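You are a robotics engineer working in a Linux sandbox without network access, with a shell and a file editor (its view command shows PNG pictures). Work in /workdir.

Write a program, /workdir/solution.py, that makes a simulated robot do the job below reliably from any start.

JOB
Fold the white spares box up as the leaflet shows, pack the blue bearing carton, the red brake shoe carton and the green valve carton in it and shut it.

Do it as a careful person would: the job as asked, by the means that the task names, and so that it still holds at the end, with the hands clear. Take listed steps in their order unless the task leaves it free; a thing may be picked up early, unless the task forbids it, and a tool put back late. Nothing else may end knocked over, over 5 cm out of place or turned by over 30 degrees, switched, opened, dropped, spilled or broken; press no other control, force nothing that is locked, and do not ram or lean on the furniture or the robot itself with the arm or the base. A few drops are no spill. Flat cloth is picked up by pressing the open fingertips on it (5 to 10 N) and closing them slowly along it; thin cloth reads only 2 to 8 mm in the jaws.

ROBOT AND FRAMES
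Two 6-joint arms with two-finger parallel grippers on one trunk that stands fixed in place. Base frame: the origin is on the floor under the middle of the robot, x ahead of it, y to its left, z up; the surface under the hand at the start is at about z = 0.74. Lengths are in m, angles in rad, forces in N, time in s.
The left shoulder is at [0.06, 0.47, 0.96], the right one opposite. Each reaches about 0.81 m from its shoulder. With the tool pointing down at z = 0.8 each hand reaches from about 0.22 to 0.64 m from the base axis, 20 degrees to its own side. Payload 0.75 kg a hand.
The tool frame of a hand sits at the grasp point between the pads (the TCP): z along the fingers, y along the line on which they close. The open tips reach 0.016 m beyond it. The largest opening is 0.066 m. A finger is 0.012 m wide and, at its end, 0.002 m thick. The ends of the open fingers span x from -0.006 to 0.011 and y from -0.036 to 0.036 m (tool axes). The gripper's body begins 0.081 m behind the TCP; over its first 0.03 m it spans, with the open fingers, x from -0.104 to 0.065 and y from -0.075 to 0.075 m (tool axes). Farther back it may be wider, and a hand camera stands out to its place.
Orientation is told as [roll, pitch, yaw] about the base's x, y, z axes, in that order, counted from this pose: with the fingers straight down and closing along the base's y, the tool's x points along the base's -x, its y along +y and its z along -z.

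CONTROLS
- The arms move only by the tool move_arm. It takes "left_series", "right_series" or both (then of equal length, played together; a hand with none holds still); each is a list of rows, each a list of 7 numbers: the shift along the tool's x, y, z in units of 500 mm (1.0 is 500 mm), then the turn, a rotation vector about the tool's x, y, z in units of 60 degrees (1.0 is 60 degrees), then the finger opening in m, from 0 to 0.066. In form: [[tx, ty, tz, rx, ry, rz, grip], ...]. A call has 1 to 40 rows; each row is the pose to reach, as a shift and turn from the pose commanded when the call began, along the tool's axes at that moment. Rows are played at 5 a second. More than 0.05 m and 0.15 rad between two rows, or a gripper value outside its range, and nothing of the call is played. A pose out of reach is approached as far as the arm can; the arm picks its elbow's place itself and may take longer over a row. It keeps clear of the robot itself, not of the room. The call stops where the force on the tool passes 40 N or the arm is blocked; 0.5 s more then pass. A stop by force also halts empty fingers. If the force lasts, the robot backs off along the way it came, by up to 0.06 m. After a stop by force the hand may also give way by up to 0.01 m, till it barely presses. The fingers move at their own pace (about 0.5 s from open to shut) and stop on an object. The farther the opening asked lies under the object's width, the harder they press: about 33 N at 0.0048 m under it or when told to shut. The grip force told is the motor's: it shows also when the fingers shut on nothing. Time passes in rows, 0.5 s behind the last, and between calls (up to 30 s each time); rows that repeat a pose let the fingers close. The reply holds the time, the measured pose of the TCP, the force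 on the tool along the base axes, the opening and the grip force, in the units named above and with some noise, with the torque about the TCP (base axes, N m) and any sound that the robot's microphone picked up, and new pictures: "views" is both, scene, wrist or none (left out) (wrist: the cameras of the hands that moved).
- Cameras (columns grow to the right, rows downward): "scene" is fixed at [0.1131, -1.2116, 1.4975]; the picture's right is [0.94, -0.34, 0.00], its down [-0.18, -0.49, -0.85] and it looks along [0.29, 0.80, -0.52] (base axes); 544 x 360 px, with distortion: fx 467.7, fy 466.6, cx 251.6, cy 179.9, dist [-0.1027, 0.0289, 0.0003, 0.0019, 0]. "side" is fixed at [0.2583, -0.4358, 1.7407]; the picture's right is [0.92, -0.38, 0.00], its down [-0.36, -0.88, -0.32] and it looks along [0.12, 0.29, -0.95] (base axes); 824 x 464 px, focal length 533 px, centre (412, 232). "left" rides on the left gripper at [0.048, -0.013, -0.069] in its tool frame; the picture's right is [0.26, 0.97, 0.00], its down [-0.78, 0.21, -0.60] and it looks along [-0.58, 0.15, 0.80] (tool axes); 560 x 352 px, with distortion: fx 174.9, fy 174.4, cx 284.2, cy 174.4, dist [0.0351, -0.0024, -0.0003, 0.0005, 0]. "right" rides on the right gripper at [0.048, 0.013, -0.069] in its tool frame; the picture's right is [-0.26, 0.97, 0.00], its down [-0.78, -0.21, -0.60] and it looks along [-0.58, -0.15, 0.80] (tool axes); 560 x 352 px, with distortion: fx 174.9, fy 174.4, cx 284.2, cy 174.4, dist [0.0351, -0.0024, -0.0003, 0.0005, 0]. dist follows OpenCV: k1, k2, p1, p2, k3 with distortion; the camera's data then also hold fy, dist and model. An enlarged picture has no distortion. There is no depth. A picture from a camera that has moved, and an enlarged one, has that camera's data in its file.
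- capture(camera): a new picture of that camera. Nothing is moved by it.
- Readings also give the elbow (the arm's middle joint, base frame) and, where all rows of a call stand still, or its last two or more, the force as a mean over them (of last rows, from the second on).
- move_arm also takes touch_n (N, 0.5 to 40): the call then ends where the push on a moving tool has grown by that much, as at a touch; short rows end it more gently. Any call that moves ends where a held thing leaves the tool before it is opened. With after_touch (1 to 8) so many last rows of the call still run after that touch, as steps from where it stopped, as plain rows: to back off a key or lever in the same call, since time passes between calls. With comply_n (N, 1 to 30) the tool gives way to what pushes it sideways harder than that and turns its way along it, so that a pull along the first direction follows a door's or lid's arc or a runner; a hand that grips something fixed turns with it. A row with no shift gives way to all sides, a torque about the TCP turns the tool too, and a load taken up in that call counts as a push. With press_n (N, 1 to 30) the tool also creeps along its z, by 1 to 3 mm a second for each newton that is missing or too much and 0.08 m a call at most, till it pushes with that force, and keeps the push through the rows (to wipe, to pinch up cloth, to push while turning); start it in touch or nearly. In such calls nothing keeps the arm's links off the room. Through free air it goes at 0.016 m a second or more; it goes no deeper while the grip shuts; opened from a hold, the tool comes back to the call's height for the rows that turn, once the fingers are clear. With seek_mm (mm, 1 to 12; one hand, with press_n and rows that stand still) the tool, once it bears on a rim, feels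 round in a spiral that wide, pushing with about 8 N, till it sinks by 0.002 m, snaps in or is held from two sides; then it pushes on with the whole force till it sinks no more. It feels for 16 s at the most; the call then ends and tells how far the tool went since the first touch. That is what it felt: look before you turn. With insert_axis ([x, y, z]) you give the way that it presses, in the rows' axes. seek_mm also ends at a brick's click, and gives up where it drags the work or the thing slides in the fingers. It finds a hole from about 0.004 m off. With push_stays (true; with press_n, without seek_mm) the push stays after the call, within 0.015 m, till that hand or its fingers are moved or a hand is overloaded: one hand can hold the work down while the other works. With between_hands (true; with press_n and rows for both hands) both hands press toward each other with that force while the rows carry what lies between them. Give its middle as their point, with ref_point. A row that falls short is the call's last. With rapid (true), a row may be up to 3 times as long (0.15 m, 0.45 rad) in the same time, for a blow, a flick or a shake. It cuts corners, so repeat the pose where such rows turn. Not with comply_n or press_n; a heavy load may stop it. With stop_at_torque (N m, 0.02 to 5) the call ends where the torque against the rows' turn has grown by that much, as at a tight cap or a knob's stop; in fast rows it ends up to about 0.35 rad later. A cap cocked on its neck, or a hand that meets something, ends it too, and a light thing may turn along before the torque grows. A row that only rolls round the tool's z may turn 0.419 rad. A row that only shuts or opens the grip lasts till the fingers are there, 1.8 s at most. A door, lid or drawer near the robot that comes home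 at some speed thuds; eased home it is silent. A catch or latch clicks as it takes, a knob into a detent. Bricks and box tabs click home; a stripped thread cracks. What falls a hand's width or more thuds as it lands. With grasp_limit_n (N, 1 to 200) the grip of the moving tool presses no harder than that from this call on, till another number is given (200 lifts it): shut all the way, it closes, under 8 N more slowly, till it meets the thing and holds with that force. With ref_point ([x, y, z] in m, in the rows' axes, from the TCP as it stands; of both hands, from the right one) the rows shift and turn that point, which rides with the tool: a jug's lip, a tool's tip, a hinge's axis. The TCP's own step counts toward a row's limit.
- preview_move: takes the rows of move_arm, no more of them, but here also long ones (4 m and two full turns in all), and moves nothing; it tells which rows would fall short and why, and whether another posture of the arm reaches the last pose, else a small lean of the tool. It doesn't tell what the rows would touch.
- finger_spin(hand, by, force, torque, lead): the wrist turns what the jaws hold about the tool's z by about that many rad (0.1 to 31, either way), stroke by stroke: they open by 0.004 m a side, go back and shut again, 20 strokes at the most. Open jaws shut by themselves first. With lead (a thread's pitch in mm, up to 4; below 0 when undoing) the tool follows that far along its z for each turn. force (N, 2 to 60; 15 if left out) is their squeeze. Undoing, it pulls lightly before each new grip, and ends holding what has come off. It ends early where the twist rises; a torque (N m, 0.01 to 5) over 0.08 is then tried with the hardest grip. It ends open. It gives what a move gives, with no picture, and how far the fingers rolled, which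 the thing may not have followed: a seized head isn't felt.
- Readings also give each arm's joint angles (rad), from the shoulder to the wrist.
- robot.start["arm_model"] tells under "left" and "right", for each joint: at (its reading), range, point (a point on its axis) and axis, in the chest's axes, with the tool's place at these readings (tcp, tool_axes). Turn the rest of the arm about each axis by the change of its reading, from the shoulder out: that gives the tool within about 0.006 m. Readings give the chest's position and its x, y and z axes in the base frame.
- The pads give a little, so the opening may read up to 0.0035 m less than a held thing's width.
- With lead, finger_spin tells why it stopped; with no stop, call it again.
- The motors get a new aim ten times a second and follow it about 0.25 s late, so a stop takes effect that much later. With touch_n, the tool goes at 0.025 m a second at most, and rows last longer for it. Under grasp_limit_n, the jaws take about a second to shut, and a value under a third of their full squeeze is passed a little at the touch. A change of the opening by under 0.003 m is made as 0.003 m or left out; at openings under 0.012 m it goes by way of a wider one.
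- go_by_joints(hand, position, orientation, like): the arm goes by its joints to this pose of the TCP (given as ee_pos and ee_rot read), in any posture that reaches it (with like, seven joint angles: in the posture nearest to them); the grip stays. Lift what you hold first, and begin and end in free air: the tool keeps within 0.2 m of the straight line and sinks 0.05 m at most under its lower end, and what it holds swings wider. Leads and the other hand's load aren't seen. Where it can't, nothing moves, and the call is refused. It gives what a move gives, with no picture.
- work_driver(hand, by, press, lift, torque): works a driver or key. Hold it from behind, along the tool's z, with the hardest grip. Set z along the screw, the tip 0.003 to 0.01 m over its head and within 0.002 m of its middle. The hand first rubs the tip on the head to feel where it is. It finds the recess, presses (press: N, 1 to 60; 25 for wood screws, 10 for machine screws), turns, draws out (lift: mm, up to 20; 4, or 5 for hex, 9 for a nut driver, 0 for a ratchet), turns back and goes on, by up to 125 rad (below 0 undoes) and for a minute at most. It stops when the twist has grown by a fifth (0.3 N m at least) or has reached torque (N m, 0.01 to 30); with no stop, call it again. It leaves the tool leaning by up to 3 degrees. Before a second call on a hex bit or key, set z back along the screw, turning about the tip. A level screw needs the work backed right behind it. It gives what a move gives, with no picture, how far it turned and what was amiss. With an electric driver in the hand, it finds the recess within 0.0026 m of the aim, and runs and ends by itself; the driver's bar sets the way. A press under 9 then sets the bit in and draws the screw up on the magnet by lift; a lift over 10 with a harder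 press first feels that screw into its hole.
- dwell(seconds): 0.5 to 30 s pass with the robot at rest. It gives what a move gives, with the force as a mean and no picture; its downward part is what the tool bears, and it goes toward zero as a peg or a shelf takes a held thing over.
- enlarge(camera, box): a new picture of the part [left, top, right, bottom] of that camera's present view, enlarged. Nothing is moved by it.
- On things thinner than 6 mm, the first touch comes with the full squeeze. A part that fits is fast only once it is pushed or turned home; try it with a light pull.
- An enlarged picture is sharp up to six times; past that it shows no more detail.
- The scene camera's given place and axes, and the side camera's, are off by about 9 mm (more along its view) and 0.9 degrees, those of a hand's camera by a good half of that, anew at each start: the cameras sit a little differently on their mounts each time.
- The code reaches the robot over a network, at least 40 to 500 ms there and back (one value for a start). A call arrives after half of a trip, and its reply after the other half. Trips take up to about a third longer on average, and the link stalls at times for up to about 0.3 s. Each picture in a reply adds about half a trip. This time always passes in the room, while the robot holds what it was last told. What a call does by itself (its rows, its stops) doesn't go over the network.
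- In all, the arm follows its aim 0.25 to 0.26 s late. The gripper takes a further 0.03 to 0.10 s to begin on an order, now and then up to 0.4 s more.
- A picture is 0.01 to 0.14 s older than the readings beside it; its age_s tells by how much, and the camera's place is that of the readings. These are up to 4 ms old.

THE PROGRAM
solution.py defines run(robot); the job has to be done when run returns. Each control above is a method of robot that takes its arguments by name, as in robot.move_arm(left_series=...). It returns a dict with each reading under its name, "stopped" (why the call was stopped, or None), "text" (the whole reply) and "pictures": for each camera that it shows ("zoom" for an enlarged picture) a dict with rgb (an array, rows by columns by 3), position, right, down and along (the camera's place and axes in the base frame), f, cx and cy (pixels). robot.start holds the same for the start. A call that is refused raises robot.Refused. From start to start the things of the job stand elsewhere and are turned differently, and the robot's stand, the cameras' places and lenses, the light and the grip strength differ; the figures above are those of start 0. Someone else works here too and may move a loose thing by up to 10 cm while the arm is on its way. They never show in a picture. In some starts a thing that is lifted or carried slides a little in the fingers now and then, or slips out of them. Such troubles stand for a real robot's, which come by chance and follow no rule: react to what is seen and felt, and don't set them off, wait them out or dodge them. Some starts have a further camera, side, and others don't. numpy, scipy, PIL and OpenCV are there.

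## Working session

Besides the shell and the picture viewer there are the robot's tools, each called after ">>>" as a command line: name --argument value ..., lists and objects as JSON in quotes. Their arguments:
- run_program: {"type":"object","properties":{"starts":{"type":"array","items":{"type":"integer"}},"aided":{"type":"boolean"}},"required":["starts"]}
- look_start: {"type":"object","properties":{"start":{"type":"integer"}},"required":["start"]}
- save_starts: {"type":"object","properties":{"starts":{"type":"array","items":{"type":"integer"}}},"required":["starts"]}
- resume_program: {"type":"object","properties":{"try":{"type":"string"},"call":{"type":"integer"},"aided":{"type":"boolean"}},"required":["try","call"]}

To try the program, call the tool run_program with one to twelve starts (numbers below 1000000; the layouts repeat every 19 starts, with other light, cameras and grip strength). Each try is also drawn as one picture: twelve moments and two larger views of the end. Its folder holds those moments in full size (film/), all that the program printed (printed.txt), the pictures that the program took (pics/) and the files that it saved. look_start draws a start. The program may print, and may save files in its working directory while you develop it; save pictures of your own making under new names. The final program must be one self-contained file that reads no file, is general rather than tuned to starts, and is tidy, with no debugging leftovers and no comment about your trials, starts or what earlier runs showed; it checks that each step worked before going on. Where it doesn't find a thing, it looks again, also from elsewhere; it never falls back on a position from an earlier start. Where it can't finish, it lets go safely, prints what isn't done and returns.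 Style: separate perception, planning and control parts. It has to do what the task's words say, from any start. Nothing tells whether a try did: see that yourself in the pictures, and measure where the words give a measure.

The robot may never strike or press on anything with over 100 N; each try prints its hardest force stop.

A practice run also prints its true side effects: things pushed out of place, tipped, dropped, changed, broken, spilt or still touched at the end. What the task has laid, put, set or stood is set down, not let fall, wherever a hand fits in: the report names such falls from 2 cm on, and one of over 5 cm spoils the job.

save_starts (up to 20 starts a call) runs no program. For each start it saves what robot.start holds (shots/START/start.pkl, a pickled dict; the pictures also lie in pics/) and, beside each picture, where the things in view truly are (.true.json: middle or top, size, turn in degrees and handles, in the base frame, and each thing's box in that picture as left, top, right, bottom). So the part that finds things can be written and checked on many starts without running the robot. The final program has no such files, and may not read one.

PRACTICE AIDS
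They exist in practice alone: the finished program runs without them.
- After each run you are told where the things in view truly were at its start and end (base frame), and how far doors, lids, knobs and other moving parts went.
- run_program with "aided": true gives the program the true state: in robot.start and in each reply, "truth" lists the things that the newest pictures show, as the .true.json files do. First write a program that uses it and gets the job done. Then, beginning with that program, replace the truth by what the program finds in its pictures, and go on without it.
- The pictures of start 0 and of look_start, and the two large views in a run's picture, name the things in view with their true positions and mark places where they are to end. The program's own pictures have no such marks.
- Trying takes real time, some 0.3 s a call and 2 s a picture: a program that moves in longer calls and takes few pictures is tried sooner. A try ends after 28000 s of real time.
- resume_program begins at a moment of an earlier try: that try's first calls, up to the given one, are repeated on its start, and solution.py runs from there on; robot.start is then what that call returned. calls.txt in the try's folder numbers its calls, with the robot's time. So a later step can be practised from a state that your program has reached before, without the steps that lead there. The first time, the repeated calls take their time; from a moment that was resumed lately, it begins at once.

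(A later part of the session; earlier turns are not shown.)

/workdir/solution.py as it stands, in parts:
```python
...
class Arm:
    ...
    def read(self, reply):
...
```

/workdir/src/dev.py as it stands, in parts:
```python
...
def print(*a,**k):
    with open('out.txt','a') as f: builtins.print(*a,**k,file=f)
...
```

>>> resume_program --try "080_start508" --call 639 --aided true

```text
start 508: the program ran to its end; ended at 1401 s after 16 calls; force stops 0; side effects: none; picture: runs/081_start508/film.png
truly, at the start (base frame, m): white spares box middle [0.412, -0.08, 0.741], turned -178.0 degrees; blue bearing carton middle [0.394, 0.205, 0.749], turned -106.0 degrees; white spares box inside top [0.412, -0.081, 0.743], turned -178.0 degrees; red brake shoe carton middle [0.492, 0.198, 0.749], turned 65.0 degrees; green valve carton middle [0.638, 0.104, 0.749], turned 80.0 degrees; grey hip guide middle [0.335, 0.272, 0.781], turned -90.0 degrees; grey hip guide middle [0.48, 0.272, 0.781], turned -90.0 degrees; green foam cell middle [0.31, 0.345, 0.768], turned -88.0 degrees; yellow foam cell middle [0.393, 0.345, 0.762], turned -88.0 degrees; white spares box right side middle [0.284, -0.083, 0.741], turned to 0.0 degrees (shut 90.0, open 0.0); white spares box inner wall middle [0.407, 0.088, 0.741], turned to -0.0 degrees (shut 90.0, open 0.0); white spares box right back ear middle [0.287, -0.191, 0.741], turned to 0.0 degrees (shut 90.0, open 0.0); green foam cell middle [0.476, 0.345, 0.768], turned -87.0 degrees; white spares box back wall middle [0.415, -0.188, 0.741], turned to -0.0 degrees (shut 90.0, open 0.0); white spares box wall top middle [0.408, 0.059, 0.741], turned to -0.0 degrees (shut 90.0, open 0.0); white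 spares box right front ear middle [0.281, 0.024, 0.741], turned to -0.0 degrees (shut 90.0, open 0.0)
truly, at the end (base frame, m): white spares box middle [0.379, -0.08, 0.741], turned -168.0 degrees; blue bearing carton middle [0.342, -0.06, 0.752], turned -78.0 degrees; white spares box inside top [0.379, -0.082, 0.743], turned -168.0 degrees; red brake shoe carton middle [0.407, -0.058, 0.752], turned 102.0 degrees; green valve carton middle [0.365, -0.125, 0.752], turned 102.0 degrees; white spares box lid middle [0.38, -0.087, 0.796], turned to 91.5 degrees (shut 90.0, open 0.0); white spares box wall top middle [0.363, -0.003, 0.795], turned to 85.3 degrees (shut 90.0, open 0.0); white spares box lid flap middle [0.364, -0.012, 0.775], turned to 88.1 degrees (shut 90.0, open 0.0); white spares box inner wall middle [0.363, -0.007, 0.769], turned to 93.9 degrees (shut 90.0, open 0.0); white spares box right lid wing middle [0.284, -0.104, 0.775], turned to 88.0 degrees (shut 90.0, open 0.0); white spares box front wall middle [0.362, 0.0, 0.768], turned to 89.5 degrees (shut 90.0, open 0.0); white spares box right front ear middle [0.292, -0.018, 0.768], turned to 89.6 degrees (shut 90.0, open 0.0); white spares box right side middle [0.279, -0.101, 0.768], turned to 89.6 degrees (shut 90.0, open 0.0); white spares box back wall middle [0.396, -0.161, 0.768], turned to 87.5 degrees (shut 90.0, open 0.0); white spares box left lid wing middle [0.475, -0.064, 0.775], turned to 88.0 degrees (shut 90.0, open 0.0); white spares box right back ear middle [0.324, -0.172, 0.768], turned to 89.5 degrees (shut 90.0, open 0.0)
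truly, parts that move: white spares box right side turns from 90 (shut) to 0 (open) degrees: 0 at the start, 0 to 143.6 on the way, 89.6 at the end; white spares box inner wall turns from 90 (shut) to 0 (open) degrees: -0 at the start, -0 to 136.7 on the way, 93.9 at the end; white spares box right back ear turns from 90 (shut) to 0 (open) degrees: 0 at the start, -16.6 to 153.6 on the way, 89.5 at the end; white spares box back wall turns from 90 (shut) to 0 (open) degrees: -0 at the start, -0.6 to 90.5 on the way, 87.5 at the end; white spares box wall top turns from 90 (shut) to 0 (open) degrees: -0 at the start, -0.1 to 86.9 on the way, 85.3 at the end; white spares box right front ear turns from 90 (shut) to 0 (open) degrees: -0 at the start, -16.4 to 153.5 on the way, 89.6 at the end; white spares box right lid wing turns from 90 (shut) to 0 (open) degrees: 0 at the start, 0 to 146.6 on the way, 88 at the end; white spares box lid turns from 90 (shut) to 0 (open) degrees: 0 at the start, -0.4 to 94 on the way, 91.5 at the end
None [('lid', 91.5), ('wall top', 85.3), ('lid flap', 88.1), ('front wall', 89.5), ('back wall', 87.5)]
None [('lid', 91.5), ('wall top', 85.3), ('lid flap', 88.1), ('front wall', 89.5), ('back wall', 87.5)]
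None [('lid', 91.5), ('wall top', 85.3), ('lid flap', 88.1), ('front wall', 89.5), ('back wall', 87.5)]
None [('lid', 91.5), ('wall top', 85.3), ('lid flap', 88.1), ('front wall', 89.5), ('back wall', 87.5)]
None [('lid', 91.5), ('wall top', 85.3), ('lid flap', 88.1), ('front wall', 89.5), ('back wall', 87.5)]
None [('lid', 91.5), ('wall top', 85.3), ('lid flap', 88.1), ('front wall', 89.5), ('back wall', 87.5)]
None [('lid', 91.5), ('wall top', 85.3), ('lid flap', 88.1), ('front wall', 89.5), ('back wall', 87.5)]
None [('lid', 91.5), ('wall top', 85.3), ('lid flap', 88.1), ('front wall', 89.5), ('back wall', 87.5)]
```

```bash
cd /workdir; cp old/solution_b.py solution.py
```

```text
(no output)
```

```bash
cd /workdir; cmp old/solution_b.py solution.py && cat src/[a-z]_*.py | cmp - solution.py && echo same
```

```text
same
```

>>> run_program --starts '[510,511,512,513,514,515,516,517,518,519]'

```text
start 510: the program ran to its end; ended at 1310 s after 631 calls; force stops 0; side effects: none; picture: runs/082_start510/film.png
truly, at the start (base frame, m): white spares box middle [0.401, -0.106, 0.741], turned 169.0 degrees; blue bearing carton middle [0.616, 0.297, 0.749], turned -146.0 degrees; white spares box inside top [0.401, -0.108, 0.743], turned 169.0 degrees; red brake shoe carton middle [0.415, 0.164, 0.749], turned -63.0 degrees; green valve carton middle [0.437, 0.338, 0.749], turned -147.0 degrees; grey hip guide middle [0.335, 0.422, 0.781], turned -90.0 degrees; grey hip guide middle [0.48, 0.422, 0.781], turned -90.0 degrees; orange knee pommel middle [0.587, 0.405, 0.782], turned -90.0 degrees; yellow foam cell middle [0.393, 0.495, 0.762], turned -88.0 degrees; white spares box right side middle [0.275, -0.082, 0.741], turned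 to 0.0 degrees (shut 90.0, open 0.0); green foam cell middle [0.476, 0.495, 0.768], turned -87.0 degrees; green foam cell middle [0.31, 0.495, 0.768], turned -88.0 degrees; white spares box right front ear middle [0.295, 0.023, 0.741], turned to -0.0 degrees (shut 90.0, open 0.0); white spares box right back ear middle [0.255, -0.188, 0.741], turned to 0.0 degrees (shut 90.0, open 0.0); white spares box inner wall middle [0.432, 0.058, 0.741], turned to -0.0 degrees (shut 90.0, open 0.0); green foam cell middle [0.559, 0.495, 0.768], turned -87.0 degrees
truly, at the end (base frame, m): white spares box middle [0.373, -0.086, 0.741], turned -168.0 degrees; blue bearing carton middle [0.332, -0.063, 0.752], turned 101.0 degrees; white spares box inside top [0.374, -0.088, 0.743], turned -168.0 degrees; red brake shoe carton middle [0.399, -0.062, 0.752], turned -79.0 degrees; green valve carton middle [0.357, -0.129, 0.752], turned 101.0 degrees; white spares box lid middle [0.375, -0.093, 0.795], turned to 92.2 degrees (shut 90.0, open 0.0); white spares box wall top middle [0.357, -0.01, 0.795], turned to 85.6 degrees (shut 90.0, open 0.0); white spares box lid flap middle [0.359, -0.018, 0.773], turned to 87.5 degrees (shut 90.0, open 0.0); white spares box inner wall middle [0.358, -0.013, 0.769], turned to 93.6 degrees (shut 90.0, open 0.0); white spares box right lid wing middle [0.278, -0.11, 0.774], turned to 88.0 degrees (shut 90.0, open 0.0); white spares box front wall middle [0.356, -0.006, 0.768], turned to 89.5 degrees (shut 90.0, open 0.0); white spares box right side middle [0.274, -0.107, 0.768], turned to 89.7 degrees (shut 90.0, open 0.0); white spares box right front ear middle [0.286, -0.024, 0.768], turned to 89.6 degrees (shut 90.0, open 0.0); white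 spares box back wall middle [0.39, -0.167, 0.768], turned to 87.6 degrees (shut 90.0, open 0.0); white spares box left lid wing middle [0.47, -0.07, 0.774], turned to 88.0 degrees (shut 90.0, open 0.0); white spares box right back ear middle [0.318, -0.178, 0.768], turned to 89.5 degrees (shut 90.0, open 0.0)
truly, parts that move: white spares box right side turns from 90 (shut) to 0 (open) degrees: 0 at the start, 0 to 144 on the way, 89.7 at the end; white spares box right front ear turns from 90 (shut) to 0 (open) degrees: -0 at the start, -17.6 to 153.7 on the way, 89.6 at the end; white spares box right back ear turns from 90 (shut) to 0 (open) degrees: 0 at the start, -17.8 to 154.3 on the way, 89.5 at the end; white spares box inner wall turns from 90 (shut) to 0 (open) degrees: -0 at the start, -0 to 139 on the way, 93.6 at the end; white spares box back wall turns from 90 (shut) to 0 (open) degrees: -0 at the start, -1 to 90.5 on the way, 87.6 at the end; white spares box right lid wing turns from 90 (shut) to 0 (open) degrees: 0 at the start, 0 to 146.5 on the way, 88 at the end; white spares box lid turns from 90 (shut) to 0 (open) degrees: -0 at the start, -0.8 to 94.6 on the way, 92.2 at the end; white spares box front wall turns from 90 (shut) to 0 (open) degrees: -0 at the start, -2.2 to 90.5 on the way, 89.5 at the end
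The box is folded, packed and shut.

start 511: the program ran to its end; ended at 1424 s after 677 calls; force stops 0; side effects: none; picture: runs/082_start511/film.png
truly, at the start (base frame, m): white spares box middle [0.455, -0.188, 0.741], turned -178.0 degrees; blue bearing carton middle [0.502, 0.142, 0.749], turned -167.0 degrees; white spares box inside top [0.455, -0.19, 0.743], turned -178.0 degrees; red brake shoe carton middle [0.394, 0.109, 0.749], turned -108.0 degrees; green valve carton middle [0.281, 0.011, 0.749], turned 119.0 degrees; grey hip guide middle [0.335, 0.272, 0.781], turned -90.0 degrees; grey hip guide middle [0.48, 0.272, 0.781], turned -90.0 degrees; white spares box inner wall middle [0.449, -0.021, 0.741], turned to -0.0 degrees (shut 90.0, open 0.0); white spares box wall top middle [0.45, -0.05, 0.741], turned to -0.0 degrees (shut 90.0, open 0.0); white spares box right front ear middle [0.323, -0.085, 0.741], turned to -0.0 degrees (shut 90.0, open 0.0); green foam cell middle [0.31, 0.345, 0.768], turned -88.0 degrees; yellow foam cell middle [0.393, 0.345, 0.762], turned -88.0 degrees; white spares box right side middle [0.327, -0.193, 0.741], turned to 0.0 degrees (shut 90.0, open 0.0); white spares box right back ear middle [0.331, -0.3, 0.741], turned to 0.0 degrees (shut 90.0, open 0.0); white spares box back wall middle [0.458, -0.297, 0.741], turned to -0.0 degrees (shut 90.0, open 0.0); white spares box front wall middle [0.451, -0.08, 0.741], turned to -0.0 degrees (shut 90.0, open 0.0)
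truly, at the end (base frame, m): white spares box middle [0.388, -0.089, 0.741], turned -170.0 degrees; blue bearing carton middle [0.35, -0.067, 0.752], turned 99.0 degrees; white spares box inside top [0.388, -0.09, 0.743], turned -170.0 degrees; red brake shoe carton middle [0.417, -0.066, 0.752], turned -81.0 degrees; green valve carton middle [0.372, -0.129, 0.752], turned 100.0 degrees; white spares box lid middle [0.389, -0.096, 0.791], turned to 94.5 degrees (shut 90.0, open 0.0); white spares box wall top middle [0.374, -0.011, 0.795], turned to 83.0 degrees (shut 90.0, open 0.0); white spares box inner wall middle [0.375, -0.015, 0.769], turned to 96.1 degrees (shut 90.0, open 0.0); white spares box lid flap middle [0.376, -0.02, 0.766], turned to 85.6 degrees (shut 90.0, open 0.0); white spares box front wall middle [0.374, -0.008, 0.768], turned to 89.5 degrees (shut 90.0, open 0.0); white spares box right lid wing middle [0.292, -0.11, 0.771], turned to 88.1 degrees (shut 90.0, open 0.0); white spares box right front ear middle [0.303, -0.024, 0.768], turned to 89.6 degrees (shut 90.0, open 0.0); white spares box right side middle [0.287, -0.106, 0.768], turned to 89.7 degrees (shut 90.0, open 0.0); white spares box back wall middle [0.402, -0.17, 0.768], turned to 87.9 degrees (shut 90.0, open 0.0); white spares box right back ear middle [0.33, -0.178, 0.768], turned to 89.7 degrees (shut 90.0, open 0.0); white spares box left lid wing middle [0.485, -0.077, 0.771], turned to 88.1 degrees (shut 90.0, open 0.0)
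truly, parts that move: white spares box inner wall turns from 90 (shut) to 0 (open) degrees: -0 at the start, -0 to 137.3 on the way, 96.1 at the end; white spares box wall top turns from 90 (shut) to 0 (open) degrees: -0 at the start, -0.4 to 85.5 on the way, 83 at the end; white spares box right front ear turns from 90 (shut) to 0 (open) degrees: -0 at the start, -13.9 to 153.5 on the way, 89.6 at the end; white spares box right side turns from 90 (shut) to 0 (open) degrees: 0 at the start, 0 to 142.7 on the way, 89.7 at the end; white spares box right back ear turns from 90 (shut) to 0 (open) degrees: 0 at the start, -14.1 to 153.6 on the way, 89.7 at the end; white spares box back wall turns from 90 (shut) to 0 (open) degrees: -0 at the start, -0.3 to 90.5 on the way, 87.9 at the end; white spares box front wall turns from 90 (shut) to 0 (open) degrees: -0 at the start, -1.5 to 90.7 on the way, 89.5 at the end; white spares box left side turns from 90 (shut) to 0 (open) degrees: 0 at the start, 0 to 145.4 on the way, 89.7 at the end
The box is folded, packed and shut.

start 512: the program ran to its end; ended at 1585 s after 681 calls; force stops 0; side effects: none; picture: runs/082_start512/film.png
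truly, at the start (base frame, m): white spares box middle [0.452, -0.117, 0.741], turned -175.0 degrees; blue bearing carton middle [0.409, 0.3, 0.749], turned -103.0 degrees; white spares box inside top [0.452, -0.119, 0.743], turned -175.0 degrees; red brake shoe carton middle [0.433, 0.146, 0.749], turned -33.0 degrees; green valve carton middle [0.6, 0.219, 0.749], turned 132.0 degrees; white spares box right front ear middle [0.316, -0.02, 0.741], turned to -0.0 degrees (shut 90.0, open 0.0); white spares box right side middle [0.324, -0.127, 0.741], turned to 0.0 degrees (shut 90.0, open 0.0); white spares box front wall middle [0.444, -0.009, 0.741], turned to -0.0 degrees (shut 90.0, open 0.0); white spares box wall top middle [0.441, 0.021, 0.741], turned to -0.0 degrees (shut 90.0, open 0.0); white spares box inner wall middle [0.439, 0.05, 0.741], turned to -0.0 degrees (shut 90.0, open 0.0); white spares box right back ear middle [0.333, -0.234, 0.741], turned to 0.0 degrees (shut 90.0, open 0.0); white spares box back wall middle [0.461, -0.225, 0.741], turned to -0.0 degrees (shut 90.0, open 0.0); white spares box left front ear middle [0.571, 0.0, 0.741], turned to -0.0 degrees (shut 90.0, open 0.0); white spares box left side middle [0.58, -0.107, 0.741], turned to 0.0 degrees (shut 90.0, open 0.0); grey hip guide middle [0.385, 0.372, 0.781], turned -90.0 degrees; white spares box right lid wing middle [0.352, -0.34, 0.741], turned to 0.0 degrees (shut 90.0, open 0.0)
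truly, at the end (base frame, m): white spares box middle [0.379, -0.081, 0.741], turned -169.0 degrees; blue bearing carton middle [0.341, -0.06, 0.752], turned -78.0 degrees; white spares box inside top [0.379, -0.083, 0.743], turned -169.0 degrees; red brake shoe carton middle [0.406, -0.059, 0.752], turned -78.0 degrees; green valve carton middle [0.363, -0.126, 0.752], turned 102.0 degrees; white spares box lid middle [0.381, -0.088, 0.792], turned to 94.2 degrees (shut 90.0, open 0.0); white spares box wall top middle [0.364, -0.004, 0.795], turned to 84.7 degrees (shut 90.0, open 0.0); white spares box inner wall middle [0.364, -0.008, 0.769], turned to 94.5 degrees (shut 90.0, open 0.0); white spares box lid flap middle [0.365, -0.013, 0.767], turned to 85.6 degrees (shut 90.0, open 0.0); white spares box front wall middle [0.363, -0.001, 0.768], turned to 89.5 degrees (shut 90.0, open 0.0); white spares box right lid wing middle [0.284, -0.105, 0.771], turned to 88.1 degrees (shut 90.0, open 0.0); white spares box right side middle [0.28, -0.102, 0.768], turned to 89.7 degrees (shut 90.0, open 0.0); white spares box right front ear middle [0.293, -0.019, 0.768], turned to 89.6 degrees (shut 90.0, open 0.0); white spares box back wall middle [0.396, -0.162, 0.768], turned to 87.7 degrees (shut 90.0, open 0.0); white spares box left lid wing middle [0.476, -0.066, 0.771], turned to 88.1 degrees (shut 90.0, open 0.0); white spares box right back ear middle [0.324, -0.173, 0.768], turned to 89.5 degrees (shut 90.0, open 0.0)
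truly, parts that move: white spares box right front ear turns from 90 (shut) to 0 (open) degrees: -0 at the start, -17 to 153.8 on the way, 89.6 at the end; white spares box right side turns from 90 (shut) to 0 (open) degrees: 0 at the start, 0 to 143.8 on the way, 89.7 at the end; white spares box front wall turns from 90 (shut) to 0 (open) degrees: -0 at the start, -1.7 to 90.6 on the way, 89.5 at the end; white spares box wall top turns from 90 (shut) to 0 (open) degrees: -0 at the start, -3.3 to 87.1 on the way, 84.7 at the end; white spares box inner wall turns from 90 (shut) to 0 (open) degrees: -0 at the start, -0 to 136.7 on the way, 94.5 at the end; white spares box right back ear turns from 90 (shut) to 0 (open) degrees: 0 at the start, -17.3 to 153.6 on the way, 89.5 at the end; white spares box back wall turns from 90 (shut) to 0 (open) degrees: -0 at the start, -0.4 to 90.5 on the way, 87.7 at the end; white spares box left front ear turns from 90 (shut) to 0 (open) degrees: -0 at the start, -17.4 to 154.4 on the way, 89.6 at the end
The box is folded, packed and shut.

start 513: the program ran to its end; ended at 1318 s after 641 calls; force stops 0; side effects: none; picture: runs/082_start513/film.png
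truly, at the start (base frame, m): white spares box middle [0.474, -0.168, 0.741], turned 163.0 degrees; blue bearing carton middle [0.361, 0.139, 0.749], turned 21.0 degrees; white spares box inside top [0.473, -0.17, 0.743], turned 163.0 degrees; red brake shoe carton middle [0.565, 0.133, 0.749], turned 143.0 degrees; green valve carton middle [0.342, 0.055, 0.749], turned 156.0 degrees; white spares box right side middle [0.352, -0.13, 0.741], turned to 0.0 degrees (shut 90.0, open 0.0); white spares box right back ear middle [0.32, -0.233, 0.741], turned to 0.0 degrees (shut 90.0, open 0.0); white spares box right front ear middle [0.383, -0.028, 0.741], turned to -0.0 degrees (shut 90.0, open 0.0); white spares box back wall middle [0.442, -0.272, 0.741], turned to -0.0 degrees (shut 90.0, open 0.0); white spares box front wall middle [0.506, -0.065, 0.741], turned to -0.0 degrees (shut 90.0, open 0.0); white spares box right lid wing middle [0.298, -0.338, 0.741], turned to 0.0 degrees (shut 90.0, open 0.0); white spares box wall top middle [0.515, -0.036, 0.741], turned to -0.0 degrees (shut 90.0, open 0.0); white spares box inner wall middle [0.523, -0.008, 0.741], turned to -0.0 degrees (shut 90.0, open 0.0); grey hip guide middle [0.385, 0.272, 0.781], turned -90.0 degrees; white spares box lid middle [0.412, -0.37, 0.741], turned to 0.0 degrees (shut 90.0, open 0.0); white spares box left side middle [0.596, -0.206, 0.741], turned to 0.0 degrees (shut 90.0, open 0.0)
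truly, at the end (base frame, m): white spares box middle [0.384, -0.082, 0.741], turned -169.0 degrees; blue bearing carton middle [0.347, -0.059, 0.752], turned -78.0 degrees; white spares box inside top [0.384, -0.083, 0.743], turned -169.0 degrees; red brake shoe carton middle [0.414, -0.057, 0.752], turned 101.0 degrees; green valve carton middle [0.37, -0.124, 0.752], turned 102.0 degrees; white spares box lid middle [0.385, -0.088, 0.792], turned to 94.3 degrees (shut 90.0, open 0.0); white spares box wall top middle [0.369, -0.005, 0.795], turned to 81.6 degrees (shut 90.0, open 0.0); white spares box inner wall middle [0.37, -0.008, 0.769], turned to 97.5 degrees (shut 90.0, open 0.0); white spares box lid flap middle [0.37, -0.013, 0.767], turned to 85.6 degrees (shut 90.0, open 0.0); white spares box front wall middle [0.368, -0.001, 0.768], turned to 89.5 degrees (shut 90.0, open 0.0); white spares box right lid wing middle [0.289, -0.105, 0.771], turned to 88.1 degrees (shut 90.0, open 0.0); white spares box right side middle [0.284, -0.101, 0.768], turned to 89.7 degrees (shut 90.0, open 0.0); white spares box back wall middle [0.4, -0.163, 0.768], turned to 87.7 degrees (shut 90.0, open 0.0); white spares box right back ear middle [0.328, -0.172, 0.768], turned to 89.5 degrees (shut 90.0, open 0.0); white spares box left lid wing middle [0.481, -0.067, 0.771], turned to 88.1 degrees (shut 90.0, open 0.0); white spares box left front ear middle [0.44, 0.009, 0.768], turned to 89.6 degrees (shut 90.0, open 0.0)
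truly, parts that move: white spares box right side turns from 90 (shut) to 0 (open) degrees: 0 at the start, 0 to 144.7 on the way, 89.7 at the end; white spares box right back ear turns from 90 (shut) to 0 (open) degrees: 0 at the start, -19.7 to 153.2 on the way, 89.5 at the end; white spares box right front ear turns from 90 (shut) to 0 (open) degrees: -0 at the start, -19.4 to 153.2 on the way, 89.6 at the end; white spares box back wall turns from 90 (shut) to 0 (open) degrees: -0 at the start, -0.3 to 90.5 on the way, 87.7 at the end; white spares box front wall turns from 90 (shut) to 0 (open) degrees: -0 at the start, -1.4 to 90.7 on the way, 89.5 at the end; white spares box right lid wing turns from 90 (shut) to 0 (open) degrees: 0 at the start, 0 to 147.2 on the way, 88.1 at the end; white spares box wall top turns from 90 (shut) to 0 (open) degrees: -0 at the start, -0.3 to 83.3 on the way, 81.6 at the end; white spares box inner wall turns from 90 (shut) to 0 (open) degrees: -0 at the start, -0 to 139 on the way, 97.5 at the end
The box is folded, packed and shut.

start 514: the program ran to its end; ended at 1282 s after 679 calls; force stops 2, the hardest at 40 N; side effects: none; picture: runs/082_start514/film.png
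truly, at the start (base frame, m): white spares box middle [0.399, -0.121, 0.741], turned 173.0 degrees; blue bearing carton middle [0.569, 0.214, 0.749], turned -126.0 degrees; white spares box inside top [0.399, -0.123, 0.743], turned 173.0 degrees; red brake shoe carton middle [0.559, 0.107, 0.749], turned -120.0 degrees; green valve carton middle [0.418, 0.196, 0.749], turned -174.0 degrees; white spares box right side middle [0.272, -0.104, 0.741], turned to 0.0 degrees (shut 90.0, open 0.0); white spares box inner wall middle [0.421, 0.045, 0.741], turned to -0.0 degrees (shut 90.0, open 0.0); white spares box right front ear middle [0.286, 0.002, 0.741], turned to -0.0 degrees (shut 90.0, open 0.0); white spares box right back ear middle [0.258, -0.211, 0.741], turned to 0.0 degrees (shut 90.0, open 0.0); white spares box wall top middle [0.417, 0.016, 0.741], turned to -0.0 degrees (shut 90.0, open 0.0); grey hip guide middle [0.335, 0.322, 0.781], turned -90.0 degrees; white spares box back wall middle [0.385, -0.228, 0.741], turned to -0.0 degrees (shut 90.0, open 0.0); white spares box front wall middle [0.413, -0.014, 0.741], turned to -0.0 degrees (shut 90.0, open 0.0); grey hip guide middle [0.48, 0.322, 0.781], turned -90.0 degrees; white spares box left side middle [0.526, -0.138, 0.741], turned to 0.0 degrees (shut 90.0, open 0.0); white spares box right lid wing middle [0.255, -0.319, 0.741], turned to 0.0 degrees (shut 90.0, open 0.0)
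truly, at the end (base frame, m): white spares box middle [0.381, -0.082, 0.741], turned -167.0 degrees; blue bearing carton middle [0.342, -0.06, 0.752], turned -78.0 degrees; white spares box inside top [0.381, -0.084, 0.743], turned -167.0 degrees; red brake shoe carton middle [0.409, -0.055, 0.752], turned -78.0 degrees; green valve carton middle [0.37, -0.127, 0.752], turned 103.0 degrees; white spares box lid middle [0.383, -0.089, 0.791], turned to 94.6 degrees (shut 90.0, open 0.0); white spares box wall top middle [0.363, -0.006, 0.795], turned to 83.6 degrees (shut 90.0, open 0.0); white spares box inner wall middle [0.364, -0.01, 0.769], turned to 95.6 degrees (shut 90.0, open 0.0); white spares box lid flap middle [0.365, -0.014, 0.766], turned to 85.6 degrees (shut 90.0, open 0.0); white spares box front wall middle [0.362, -0.003, 0.768], turned to 89.5 degrees (shut 90.0, open 0.0); white spares box right lid wing middle [0.287, -0.109, 0.771], turned to 88.1 degrees (shut 90.0, open 0.0); white spares box right side middle [0.282, -0.105, 0.768], turned to 89.7 degrees (shut 90.0, open 0.0); white spares box right front ear middle [0.293, -0.022, 0.768], turned to 89.6 degrees (shut 90.0, open 0.0); white spares box back wall middle [0.4, -0.163, 0.768], turned to 87.8 degrees (shut 90.0, open 0.0); white spares box right back ear middle [0.328, -0.175, 0.768], turned to 89.5 degrees (shut 90.0, open 0.0); white spares box left lid wing middle [0.477, -0.065, 0.771], turned to 88.1 degrees (shut 90.0, open 0.0)
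truly, parts that move: white spares box right side turns from 90 (shut) to 0 (open) degrees: 0 at the start, 0 to 144.6 on the way, 89.7 at the end; white spares box inner wall turns from 90 (shut) to 0 (open) degrees: -0 at the start, -0 to 138.5 on the way, 95.6 at the end; white spares box right front ear turns from 90 (shut) to 0 (open) degrees: -0 at the start, -19.1 to 153 on the way, 89.6 at the end; white spares box right back ear turns from 90 (shut) to 0 (open) degrees: 0 at the start, -19.4 to 154.4 on the way, 89.5 at the end; white spares box wall top turns from 90 (shut) to 0 (open) degrees: -0 at the start, -0.1 to 86.1 on the way, 83.6 at the end; white spares box back wall turns from 90 (shut) to 0 (open) degrees: -0 at the start, -0.9 to 90.5 on the way, 87.8 at the end; white spares box front wall turns from 90 (shut) to 0 (open) degrees: -0 at the start, -3.7 to 90.6 on the way, 89.5 at the end; white spares box left side turns from 90 (shut) to 0 (open) degrees: 0 at the start, 0 to 144.5 on the way, 89.7 at the end
Starting this step afresh: stopped in row 2 (right hand): the force on the tool passed its limit at 40 N (the readings are from after the stop); the commanded pose is now the measured one
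Starting this step afresh: stopped in row 8 (right hand): the force on the tool passed its limit at 40 N (the readings are from after the stop); the commanded pose is now the measured one
Starting this step afresh: the blue carton is not in the jaws
The box is folded, packed and shut.

start 515: the program ran to its end; ended at 1417 s after 626 calls; force stops 0; side effects: none; picture: runs/082_start515/film.png
truly, at the start (base frame, m): white spares box middle [0.447, -0.09, 0.741], turned -178.0 degrees; blue bearing carton middle [0.384, 0.256, 0.749], turned 119.0 degrees; white spares box inside top [0.447, -0.092, 0.743], turned -178.0 degrees; red brake shoe carton middle [0.655, 0.271, 0.749], turned -70.0 degrees; green valve carton middle [0.486, 0.228, 0.749], turned -70.0 degrees; grey hip guide middle [0.335, 0.372, 0.781], turned -90.0 degrees; white spares box right side middle [0.319, -0.095, 0.741], turned to 0.0 degrees (shut 90.0, open 0.0); white spares box right front ear middle [0.315, 0.012, 0.741], turned to -0.0 degrees (shut 90.0, open 0.0); grey hip guide middle [0.48, 0.372, 0.781], turned -90.0 degrees; white spares box right back ear middle [0.324, -0.203, 0.741], turned to 0.0 degrees (shut 90.0, open 0.0); white spares box inner wall middle [0.44, 0.077, 0.741], turned to -0.0 degrees (shut 90.0, open 0.0); white spares box wall top middle [0.441, 0.048, 0.741], turned to -0.0 degrees (shut 90.0, open 0.0); white spares box front wall middle [0.443, 0.018, 0.741], turned to -0.0 degrees (shut 90.0, open 0.0); green foam cell middle [0.31, 0.445, 0.768], turned -88.0 degrees; yellow foam cell middle [0.393, 0.445, 0.762], turned -88.0 degrees; white spares box back wall middle [0.451, -0.198, 0.741], turned to -0.0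 degrees (shut 90.0, open 0.0)
truly, at the end (base frame, m): white spares box middle [0.385, -0.082, 0.741], turned -168.0 degrees; blue bearing carton middle [0.348, -0.063, 0.752], turned 102.0 degrees; white spares box inside top [0.386, -0.084, 0.743], turned -168.0 degrees; red brake shoe carton middle [0.416, -0.06, 0.752], turned -78.0 degrees; green valve carton middle [0.371, -0.127, 0.752], turned -78.0 degrees; white spares box lid middle [0.387, -0.089, 0.791], turned to 94.3 degrees (shut 90.0, open 0.0); white spares box wall top middle [0.369, -0.005, 0.795], turned to 84.9 degrees (shut 90.0, open 0.0); white spares box inner wall middle [0.37, -0.009, 0.769], turned to 94.3 degrees (shut 90.0, open 0.0); white spares box lid flap middle [0.371, -0.013, 0.766], turned to 85.5 degrees (shut 90.0, open 0.0); white spares box front wall middle [0.369, -0.002, 0.768], turned to 89.5 degrees (shut 90.0, open 0.0); white spares box right lid wing middle [0.291, -0.106, 0.771], turned to 88.1 degrees (shut 90.0, open 0.0); white spares box right side middle [0.286, -0.103, 0.768], turned to 89.7 degrees (shut 90.0, open 0.0); white spares box right front ear middle [0.299, -0.02, 0.768], turned to 89.6 degrees (shut 90.0, open 0.0); white spares box back wall middle [0.402, -0.163, 0.768], turned to 88.1 degrees (shut 90.0, open 0.0); white spares box right back ear middle [0.331, -0.173, 0.768], turned to 89.8 degrees (shut 90.0, open 0.0); white spares box left lid wing middle [0.482, -0.066, 0.771], turned to 88.1 degrees (shut 90.0, open 0.0)
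truly, parts that move: white spares box right side turns from 90 (shut) to 0 (open) degrees: 0 at the start, 0 to 139.6 on the way, 89.7 at the end; white spares box right front ear turns from 90 (shut) to 0 (open) degrees: -0 at the start, -7.3 to 153.1 on the way, 89.6 at the end; white spares box right back ear turns from 90 (shut) to 0 (open) degrees: 0 at the start, -7.5 to 153.9 on the way, 89.8 at the end; white spares box inner wall turns from 90 (shut) to 0 (open) degrees: -0 at the start, -0 to 138.3 on the way, 94.3 at the end; white spares box wall top turns from 90 (shut) to 0 (open) degrees: -0 at the start, -0.2 to 86.7 on the way, 84.9 at the end; white spares box front wall turns from 90 (shut) to 0 (open) degrees: -0 at the start, -1.9 to 90.5 on the way, 89.5 at the end; white spares box back wall turns from 90 (shut) to 0 (open) degrees: -0 at the start, -0.3 to 90.5 on the way, 88.1 at the end; white spares box right lid wing turns from 90 (shut) to 0 (open) degrees: 0 at the start, 0 to 146.3 on the way, 88.1 at the end
The box is folded, packed and shut.

start 516: the program ran to its end; ended at 1327 s after 632 calls; force stops 0; side effects: none; picture: runs/082_start516/film.png
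truly, at the start (base frame, m): white spares box middle [0.408, -0.093, 0.741], turned 161.0 degrees; blue bearing carton middle [0.329, 0.227, 0.749], turned 151.0 degrees; white spares box inside top [0.407, -0.095, 0.743], turned 161.0 degrees; red brake shoe carton middle [0.618, 0.261, 0.749], turned -11.0 degrees; green valve carton middle [0.424, 0.23, 0.749], turned 26.0 degrees; grey hip guide middle [0.48, 0.372, 0.781], turned -90.0 degrees; grey hip guide middle [0.335, 0.372, 0.781], turned -90.0 degrees; white spares box right side middle [0.286, -0.051, 0.741], turned to 0.0 degrees (shut 90.0, open 0.0); yellow foam cell middle [0.393, 0.445, 0.762], turned -88.0 degrees; green foam cell middle [0.476, 0.445, 0.768], turned -87.0 degrees; orange knee pommel middle [0.587, 0.355, 0.782], turned -90.0 degrees; green foam cell middle [0.31, 0.445, 0.768], turned -88.0 degrees; white spares box right front ear middle [0.322, 0.051, 0.741], turned to -0.0 degrees (shut 90.0, open 0.0); white spares box front wall middle [0.443, 0.009, 0.741], turned to -0.0 degrees (shut 90.0, open 0.0); white spares box right back ear middle [0.251, -0.153, 0.741], turned to 0.0 degrees (shut 90.0, open 0.0); white spares box back wall middle [0.372, -0.195, 0.741], turned to -0.0 degrees (shut 90.0, open 0.0)
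truly, at the end (base frame, m): white spares box middle [0.382, -0.093, 0.741], turned -170.0 degrees; blue bearing carton middle [0.347, -0.071, 0.752], turned 101.0 degrees; white spares box inside top [0.382, -0.095, 0.743], turned -170.0 degrees; red brake shoe carton middle [0.412, -0.071, 0.752], turned -79.0 degrees; green valve carton middle [0.367, -0.136, 0.752], turned -80.0 degrees; white spares box lid middle [0.383, -0.1, 0.791], turned to 94.3 degrees (shut 90.0, open 0.0); white spares box wall top middle [0.368, -0.016, 0.795], turned to 84.8 degrees (shut 90.0, open 0.0); white spares box inner wall middle [0.369, -0.02, 0.769], turned to 94.4 degrees (shut 90.0, open 0.0); white spares box lid flap middle [0.369, -0.024, 0.766], turned to 85.6 degrees (shut 90.0, open 0.0); white spares box front wall middle [0.367, -0.013, 0.768], turned to 89.5 degrees (shut 90.0, open 0.0); white spares box right lid wing middle [0.287, -0.115, 0.771], turned to 88.1 degrees (shut 90.0, open 0.0); white spares box right side middle [0.282, -0.111, 0.768], turned to 89.7 degrees (shut 90.0, open 0.0); white spares box right front ear middle [0.297, -0.029, 0.768], turned to 89.6 degrees (shut 90.0, open 0.0); white spares box back wall middle [0.397, -0.174, 0.768], turned to 88.2 degrees (shut 90.0, open 0.0); white spares box right back ear middle [0.325, -0.183, 0.768], turned to 89.5 degrees (shut 90.0, open 0.0); white spares box left lid wing middle [0.479, -0.08, 0.771], turned to 88.1 degrees (shut 90.0, open 0.0)
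truly, parts that move: white spares box right side turns from 90 (shut) to 0 (open) degrees: 0 at the start, 0 to 145.7 on the way, 89.7 at the end; white spares box right front ear turns from 90 (shut) to 0 (open) degrees: -0 at the start, -21.9 to 153.8 on the way, 89.6 at the end; white spares box front wall turns from 90 (shut) to 0 (open) degrees: -0 at the start, -1.5 to 90.5 on the way, 89.5 at the end; white spares box right back ear turns from 90 (shut) to 0 (open) degrees: 0 at the start, -22.2 to 153.2 on the way, 89.5 at the end; white spares box back wall turns from 90 (shut) to 0 (open) degrees: -0 at the start, -0.3 to 90.5 on the way, 88.2 at the end; white spares box right lid wing turns from 90 (shut) to 0 (open) degrees: 0 at the start, 0 to 146.8 on the way, 88.1 at the end; white spares box lid turns from 90 (shut) to 0 (open) degrees: 0 at the start, -0.3 to 94.4 on the way, 94.3 at the end; white spares box left back ear turns from 90 (shut) to 0 (open) degrees: 0 at the start, -16.1 to 155 on the way, 90.1 at the end
The box is folded, packed and shut.

start 517: the program ran to its end; ended at 1441 s after 701 calls; force stops 0; side effects: none; picture: runs/082_start517/film.png
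truly, at the start (base frame, m): white spares box middle [0.382, -0.072, 0.741], turned -168.0 degrees; blue bearing carton middle [0.297, 0.164, 0.749], turned 71.0 degrees; white spares box inside top [0.382, -0.073, 0.743], turned -168.0 degrees; red brake shoe carton middle [0.452, 0.236, 0.749], turned 125.0 degrees; green valve carton middle [0.654, 0.217, 0.749], turned 50.0 degrees; white spares box right side middle [0.257, -0.099, 0.741], turned to 0.0 degrees (shut 90.0, open 0.0); white spares box front wall middle [0.359, 0.034, 0.741], turned to -0.0 degrees (shut 90.0, open 0.0); white spares box back wall middle [0.405, -0.178, 0.741], turned to -0.0 degrees (shut 90.0, open 0.0); white spares box wall top middle [0.352, 0.063, 0.741], turned to -0.0 degrees (shut 90.0, open 0.0); white spares box right front ear middle [0.234, 0.006, 0.741], turned to -0.0 degrees (shut 90.0, open 0.0); white spares box right back ear middle [0.28, -0.204, 0.741], turned to 0.0 degrees (shut 90.0, open 0.0); white spares box left side middle [0.507, -0.044, 0.741], turned to 0.0 degrees (shut 90.0, open 0.0); white spares box inner wall middle [0.346, 0.092, 0.741], turned to -0.0 degrees (shut 90.0, open 0.0); white spares box left front ear middle [0.484, 0.061, 0.741], turned to -0.0 degrees (shut 90.0, open 0.0); white spares box left back ear middle [0.53, -0.149, 0.741], turned to 0.0 degrees (shut 90.0, open 0.0); grey hip guide middle [0.335, 0.372, 0.781], turned -90.0 degrees
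truly, at the end (base frame, m): white spares box middle [0.381, -0.077, 0.741], turned -168.0 degrees; blue bearing carton middle [0.343, -0.053, 0.752], turned 102.0 degrees; white spares box inside top [0.382, -0.079, 0.743], turned -168.0 degrees; red brake shoe carton middle [0.41, -0.054, 0.752], turned 102.0 degrees; green valve carton middle [0.366, -0.123, 0.752], turned -78.0 degrees; white spares box lid middle [0.383, -0.084, 0.791], turned to 94.7 degrees (shut 90.0, open 0.0); white spares box wall top middle [0.365, 0.0, 0.795], turned to 84.6 degrees (shut 90.0, open 0.0); white spares box inner wall middle [0.366, -0.004, 0.769], turned to 94.5 degrees (shut 90.0, open 0.0); white spares box lid flap middle [0.367, -0.009, 0.766], turned to 85.8 degrees (shut 90.0, open 0.0); white spares box front wall middle [0.364, 0.003, 0.768], turned to 89.5 degrees (shut 90.0, open 0.0); white spares box right lid wing middle [0.287, -0.102, 0.771], turned to 88.1 degrees (shut 90.0, open 0.0); white spares box right side middle [0.282, -0.098, 0.768], turned to 89.7 degrees (shut 90.0, open 0.0); white spares box right front ear middle [0.294, -0.015, 0.768], turned to 89.6 degrees (shut 90.0, open 0.0); white spares box back wall middle [0.398, -0.158, 0.768], turned to 87.8 degrees (shut 90.0, open 0.0); white spares box right back ear middle [0.327, -0.169, 0.768], turned to 89.5 degrees (shut 90.0, open 0.0); white spares box left front ear middle [0.436, 0.014, 0.768], turned to 89.6 degrees (shut 90.0, open 0.0)
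truly, parts that move: white spares box right side turns from 90 (shut) to 0 (open) degrees: 0 at the start, 0 to 144.3 on the way, 89.7 at the end; white spares box front wall turns from 90 (shut) to 0 (open) degrees: -0 at the start, -1.7 to 90.5 on the way, 89.5 at the end; white spares box back wall turns from 90 (shut) to 0 (open) degrees: -0 at the start, -0.4 to 90.5 on the way, 87.8 at the end; white spares box wall top turns from 90 (shut) to 0 (open) degrees: -0 at the start, -0.2 to 87 on the way, 84.6 at the end; white spares box right front ear turns from 90 (shut) to 0 (open) degrees: -0 at the start, -18.3 to 153.2 on the way, 89.6 at the end; white spares box right back ear turns from 90 (shut) to 0 (open) degrees: 0 at the start, -18.5 to 153.9 on the way, 89.5 at the end; white spares box left side turns from 90 (shut) to 0 (open) degrees: 0 at the start, 0 to 144.3 on the way, 89.7 at the end; white spares box inner wall turns from 90 (shut) to 0 (open) degrees: -0 at the start, -0 to 135.5 on the way, 94.5 at the end
The box is folded, packed and shut.

start 518: the program ran to its end; ended at 1282 s after 655 calls; force stops 0; side effects: none; picture: runs/082_start518/film.png
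truly, at the start (base frame, m): white spares box middle [0.43, -0.124, 0.741], turned -169.0 degrees; blue bearing carton middle [0.436, 0.123, 0.749], turned 57.0 degrees; white spares box inside top [0.431, -0.126, 0.743], turned -169.0 degrees; red brake shoe carton middle [0.467, 0.232, 0.749], turned -118.0 degrees; green valve carton middle [0.554, 0.141, 0.749], turned 77.0 degrees; white spares box right side middle [0.305, -0.148, 0.741], turned to 0.0 degrees (shut 90.0, open 0.0); white spares box right front ear middle [0.284, -0.043, 0.741], turned to -0.0 degrees (shut 90.0, open 0.0); white spares box front wall middle [0.41, -0.018, 0.741], turned to -0.0 degrees (shut 90.0, open 0.0); white spares box right back ear middle [0.325, -0.254, 0.741], turned to 0.0 degrees (shut 90.0, open 0.0); white spares box wall top middle [0.404, 0.012, 0.741], turned to -0.0 degrees (shut 90.0, open 0.0); grey hip guide middle [0.335, 0.322, 0.781], turned -90.0 degrees; white spares box inner wall middle [0.399, 0.04, 0.741], turned to -0.0 degrees (shut 90.0, open 0.0); white spares box back wall middle [0.451, -0.23, 0.741], turned to -0.0 degrees (shut 90.0, open 0.0); grey hip guide middle [0.48, 0.322, 0.781], turned -90.0 degrees; white spares box left side middle [0.556, -0.1, 0.741], turned to 0.0 degrees (shut 90.0, open 0.0); white spares box left front ear middle [0.536, 0.006, 0.741], turned to -0.0 degrees (shut 90.0, open 0.0)
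truly, at the end (base frame, m): white spares box middle [0.38, -0.09, 0.741], turned -170.0 degrees; blue bearing carton middle [0.343, -0.065, 0.752], turned 101.0 degrees; white spares box inside top [0.38, -0.092, 0.743], turned -170.0 degrees; red brake shoe carton middle [0.408, -0.064, 0.752], turned -80.0 degrees; green valve carton middle [0.365, -0.131, 0.752], turned 101.0 degrees; white spares box lid middle [0.381, -0.096, 0.791], turned to 93.4 degrees (shut 90.0, open 0.0); white spares box wall top middle [0.365, -0.013, 0.795], turned to 86.2 degrees (shut 90.0, open 0.0); white spares box inner wall middle [0.366, -0.016, 0.769], turned to 93.0 degrees (shut 90.0, open 0.0); white spares box lid flap middle [0.367, -0.02, 0.766], turned to 86.6 degrees (shut 90.0, open 0.0); white spares box front wall middle [0.365, -0.009, 0.768], turned to 89.5 degrees (shut 90.0, open 0.0); white spares box right lid wing middle [0.284, -0.111, 0.771], turned to 88.1 degrees (shut 90.0, open 0.0); white spares box right side middle [0.28, -0.108, 0.768], turned to 89.6 degrees (shut 90.0, open 0.0); white spares box right front ear middle [0.294, -0.026, 0.768], turned to 89.6 degrees (shut 90.0, open 0.0); white spares box back wall middle [0.395, -0.171, 0.768], turned to 89.0 degrees (shut 90.0, open 0.0); white spares box right back ear middle [0.323, -0.18, 0.768], turned to 89.6 degrees (shut 90.0, open 0.0); white spares box left lid wing middle [0.476, -0.076, 0.771], turned to 88.1 degrees (shut 90.0, open 0.0)
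truly, parts that move: white spares box right side turns from 90 (shut) to 0 (open) degrees: 0 at the start, 0 to 145.6 on the way, 89.6 at the end; white spares box right front ear turns from 90 (shut) to 0 (open) degrees: -0 at the start, -21.8 to 153.4 on the way, 89.6 at the end; white spares box front wall turns from 90 (shut) to 0 (open) degrees: -0 at the start, -1.9 to 90.7 on the way, 89.5 at the end; white spares box right back ear turns from 90 (shut) to 0 (open) degrees: 0 at the start, -22.1 to 153.9 on the way, 89.6 at the end; white spares box wall top turns from 90 (shut) to 0 (open) degrees: -0 at the start, -0.2 to 88.7 on the way, 86.2 at the end; white spares box inner wall turns from 90 (shut) to 0 (open) degrees: -0 at the start, -0 to 138.3 on the way, 93 at the end; white spares box back wall turns from 90 (shut) to 0 (open) degrees: -0 at the start, -0.4 to 90.5 on the way, 89 at the end; white spares box left side turns from 90 (shut) to 0 (open) degrees: 0 at the start, 0 to 144.8 on the way, 89.6 at the end
The box is folded, packed and shut.

start 519: the program ran to its end; ended at 1437 s after 591 calls; force stops 1, the hardest at 40 N; side effects: none; picture: runs/082_start519/film.png
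truly, at the start (base frame, m): white spares box middle [0.465, -0.078, 0.741], turned -167.0 degrees; blue bearing carton middle [0.474, 0.309, 0.749], turned 87.0 degrees; white spares box inside top [0.466, -0.079, 0.743], turned -167.0 degrees; red brake shoe carton middle [0.422, 0.232, 0.749], turned -10.0 degrees; green valve carton middle [0.639, 0.15, 0.749], turned 103.0 degrees; grey hip guide middle [0.385, 0.422, 0.781], turned -90.0 degrees; grey hip guide middle [0.53, 0.422, 0.781], turned -90.0 degrees; yellow foam cell middle [0.443, 0.495, 0.762], turned -88.0 degrees; green foam cell middle [0.526, 0.495, 0.768], turned -87.0 degrees; green foam cell middle [0.36, 0.495, 0.768], turned -88.0 degrees; orange knee pommel middle [0.637, 0.405, 0.782], turned -90.0 degrees; white spares box right side middle [0.341, -0.107, 0.741], turned to 0.0 degrees (shut 90.0, open 0.0); white spares box right front ear middle [0.316, -0.002, 0.741], turned to -0.0 degrees (shut 90.0, open 0.0); green foam cell middle [0.609, 0.495, 0.768], turned -87.0 degrees; white spares box right back ear middle [0.365, -0.212, 0.741], turned to 0.0 degrees (shut 90.0, open 0.0); white spares box front wall middle [0.441, 0.028, 0.741], turned to -0.0 degrees (shut 90.0, open 0.0)
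truly, at the end (base frame, m): white spares box middle [0.377, -0.085, 0.741], turned -169.0 degrees; blue bearing carton middle [0.338, -0.06, 0.752], turned 101.0 degrees; white spares box inside top [0.377, -0.087, 0.743], turned -169.0 degrees; red brake shoe carton middle [0.405, -0.064, 0.752], turned -79.0 degrees; green valve carton middle [0.361, -0.128, 0.752], turned 102.0 degrees; white spares box lid middle [0.378, -0.092, 0.792], turned to 94.0 degrees (shut 90.0, open 0.0); white spares box wall top middle [0.361, -0.008, 0.795], turned to 86.1 degrees (shut 90.0, open 0.0); white spares box lid flap middle [0.363, -0.016, 0.768], turned to 85.8 degrees (shut 90.0, open 0.0); white spares box inner wall middle [0.362, -0.012, 0.769], turned to 93.1 degrees (shut 90.0, open 0.0); white spares box front wall middle [0.361, -0.005, 0.768], turned to 89.5 degrees (shut 90.0, open 0.0); white spares box right lid wing middle [0.282, -0.108, 0.772], turned to 88.1 degrees (shut 90.0, open 0.0); white spares box right side middle [0.277, -0.105, 0.768], turned to 89.7 degrees (shut 90.0, open 0.0); white spares box right front ear middle [0.29, -0.022, 0.768], turned to 89.6 degrees (shut 90.0, open 0.0); white spares box back wall middle [0.393, -0.166, 0.768], turned to 87.7 degrees (shut 90.0, open 0.0); white spares box right back ear middle [0.321, -0.176, 0.768], turned to 89.5 degrees (shut 90.0, open 0.0); white spares box left lid wing middle [0.473, -0.07, 0.772], turned to 88.1 degrees (shut 90.0, open 0.0)
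truly, parts that move: white spares box right side turns from 90 (shut) to 0 (open) degrees: 0 at the start, 0 to 144.4 on the way, 89.7 at the end; white spares box right front ear turns from 90 (shut) to 0 (open) degrees: -0 at the start, -18.3 to 153.2 on the way, 89.6 at the end; white spares box right back ear turns from 90 (shut) to 0 (open) degrees: 0 at the start, -18.6 to 153.2 on the way, 89.5 at the end; white spares box front wall turns from 90 (shut) to 0 (open) degrees: -0 at the start, -2.5 to 90.6 on the way, 89.5 at the end; white spares box back wall turns from 90 (shut) to 0 (open) degrees: -0 at the start, -0.6 to 90.5 on the way, 87.7 at the end; white spares box right lid wing turns from 90 (shut) to 0 (open) degrees: 0 at the start, 0 to 146.3 on the way, 88.1 at the end; white spares box inner wall turns from 90 (shut) to 0 (open) degrees: -0 at the start, -0 to 136.2 on the way, 93.1 at the end; white spares box wall top turns from 90 (shut) to 0 (open) degrees: -0 at the start, -0.3 to 88.9 on the way, 86.1 at the end
Starting this step afresh: stopped in row 1 (right hand): the force on the tool passed its limit at 40 N (the readings are from after the stop); the commanded pose is now the measured one
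The box is folded, packed and shut.
```

```bash
cd /workdir; python3 - <<'E'
from PIL import Image, ImageDraw
import glob
W,H=300,190
M=Image.new('RGB',(W*5,H*4))
for i,d in enumerate(sorted(glob.glob('runs/082_*'))):
    for k,f in enumerate(sorted(glob.glob(d+'/pics/*zoom*.png'))[-2:]):
        im=Image.open(f).convert('RGB'); im.thumbnail((W,H)); ImageDraw.Draw(im).text((3,3),d[-3:],fill='red'); M.paste(im,(W*(i%5),H*(2*(i//5)+k)))
M.save('v/ends082.png')
import ast,re,collections
s=open('solution.py').read(); t=ast.parse(s)
names=collections.Counter(re.findall(r'[A-Za-z_]\w*',s))
defs=[n.name for n in ast.walk(t) if isinstance(n,(ast.FunctionDef,ast.ClassDef))]+[n.id for n in ast.walk(t) if isinstance(n,ast.Name) and isinstance(n.ctx,ast.Store)]+[n.attr for n in ast.walk(t) if isinstance(n,ast.Attribute) and isinstance(n.ctx,ast.Store)]+[(a.asname or a.name) for n in ast.walk(t) if isinstance(n,(ast.Import,ast.ImportFrom)) for a in n.names]
print('unused:',sorted({d for d in defs if names[d]<2}))
E
head -32 solution.py; grep -n -i "print(\|open(\|truth\|debug\|todo\|start [0-9]\|trial\|earlier" solution.py; cmp solution.py runs/082_start519/solution.py && cmp solution.py runs/080_start500/solution.py && echo identical; cat runs/08[02]_*/printed.txt | cut -c1-110 | sed 's/row [0-9]*/row N/' | sort | uniq -c
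```

```text
unused: []
"""Fold the white spares box, pack the three cartons into it and shut it."""
import contextlib
import copy
import itertools
import re

import cv2
import numpy as np
from scipy.optimize import least_squares

# ======================================================================================
# Geometry
# ======================================================================================

EX, EY, EZ = np.eye(3)
HANDS = ("left", "right")
MM = 0.001
DEG = np.pi / 180
OPEN = 0.066
TABLE = 0.74


class Trouble(Exception):
    """A step cannot be carried out."""


def unit(v):
    v = np.asarray(v, float)
    return v / np.linalg.norm(v)


def ray(angle):
1626:            print(f"Starting this step afresh: {trouble}")
1748:            print(f"Stopped, as {trouble}. Not done: {', '.join(name for name, _ in steps[number:])}.")
1750:    print("The box is folded, packed and shut.")
identical
      5 Starting this step afresh: stopped in row N (right hand): the force on the tool passed its limit at 40 N (the 
      1 Starting this step afresh: the blue carton is not in the jaws
     20 The box is folded, packed and shut.
```

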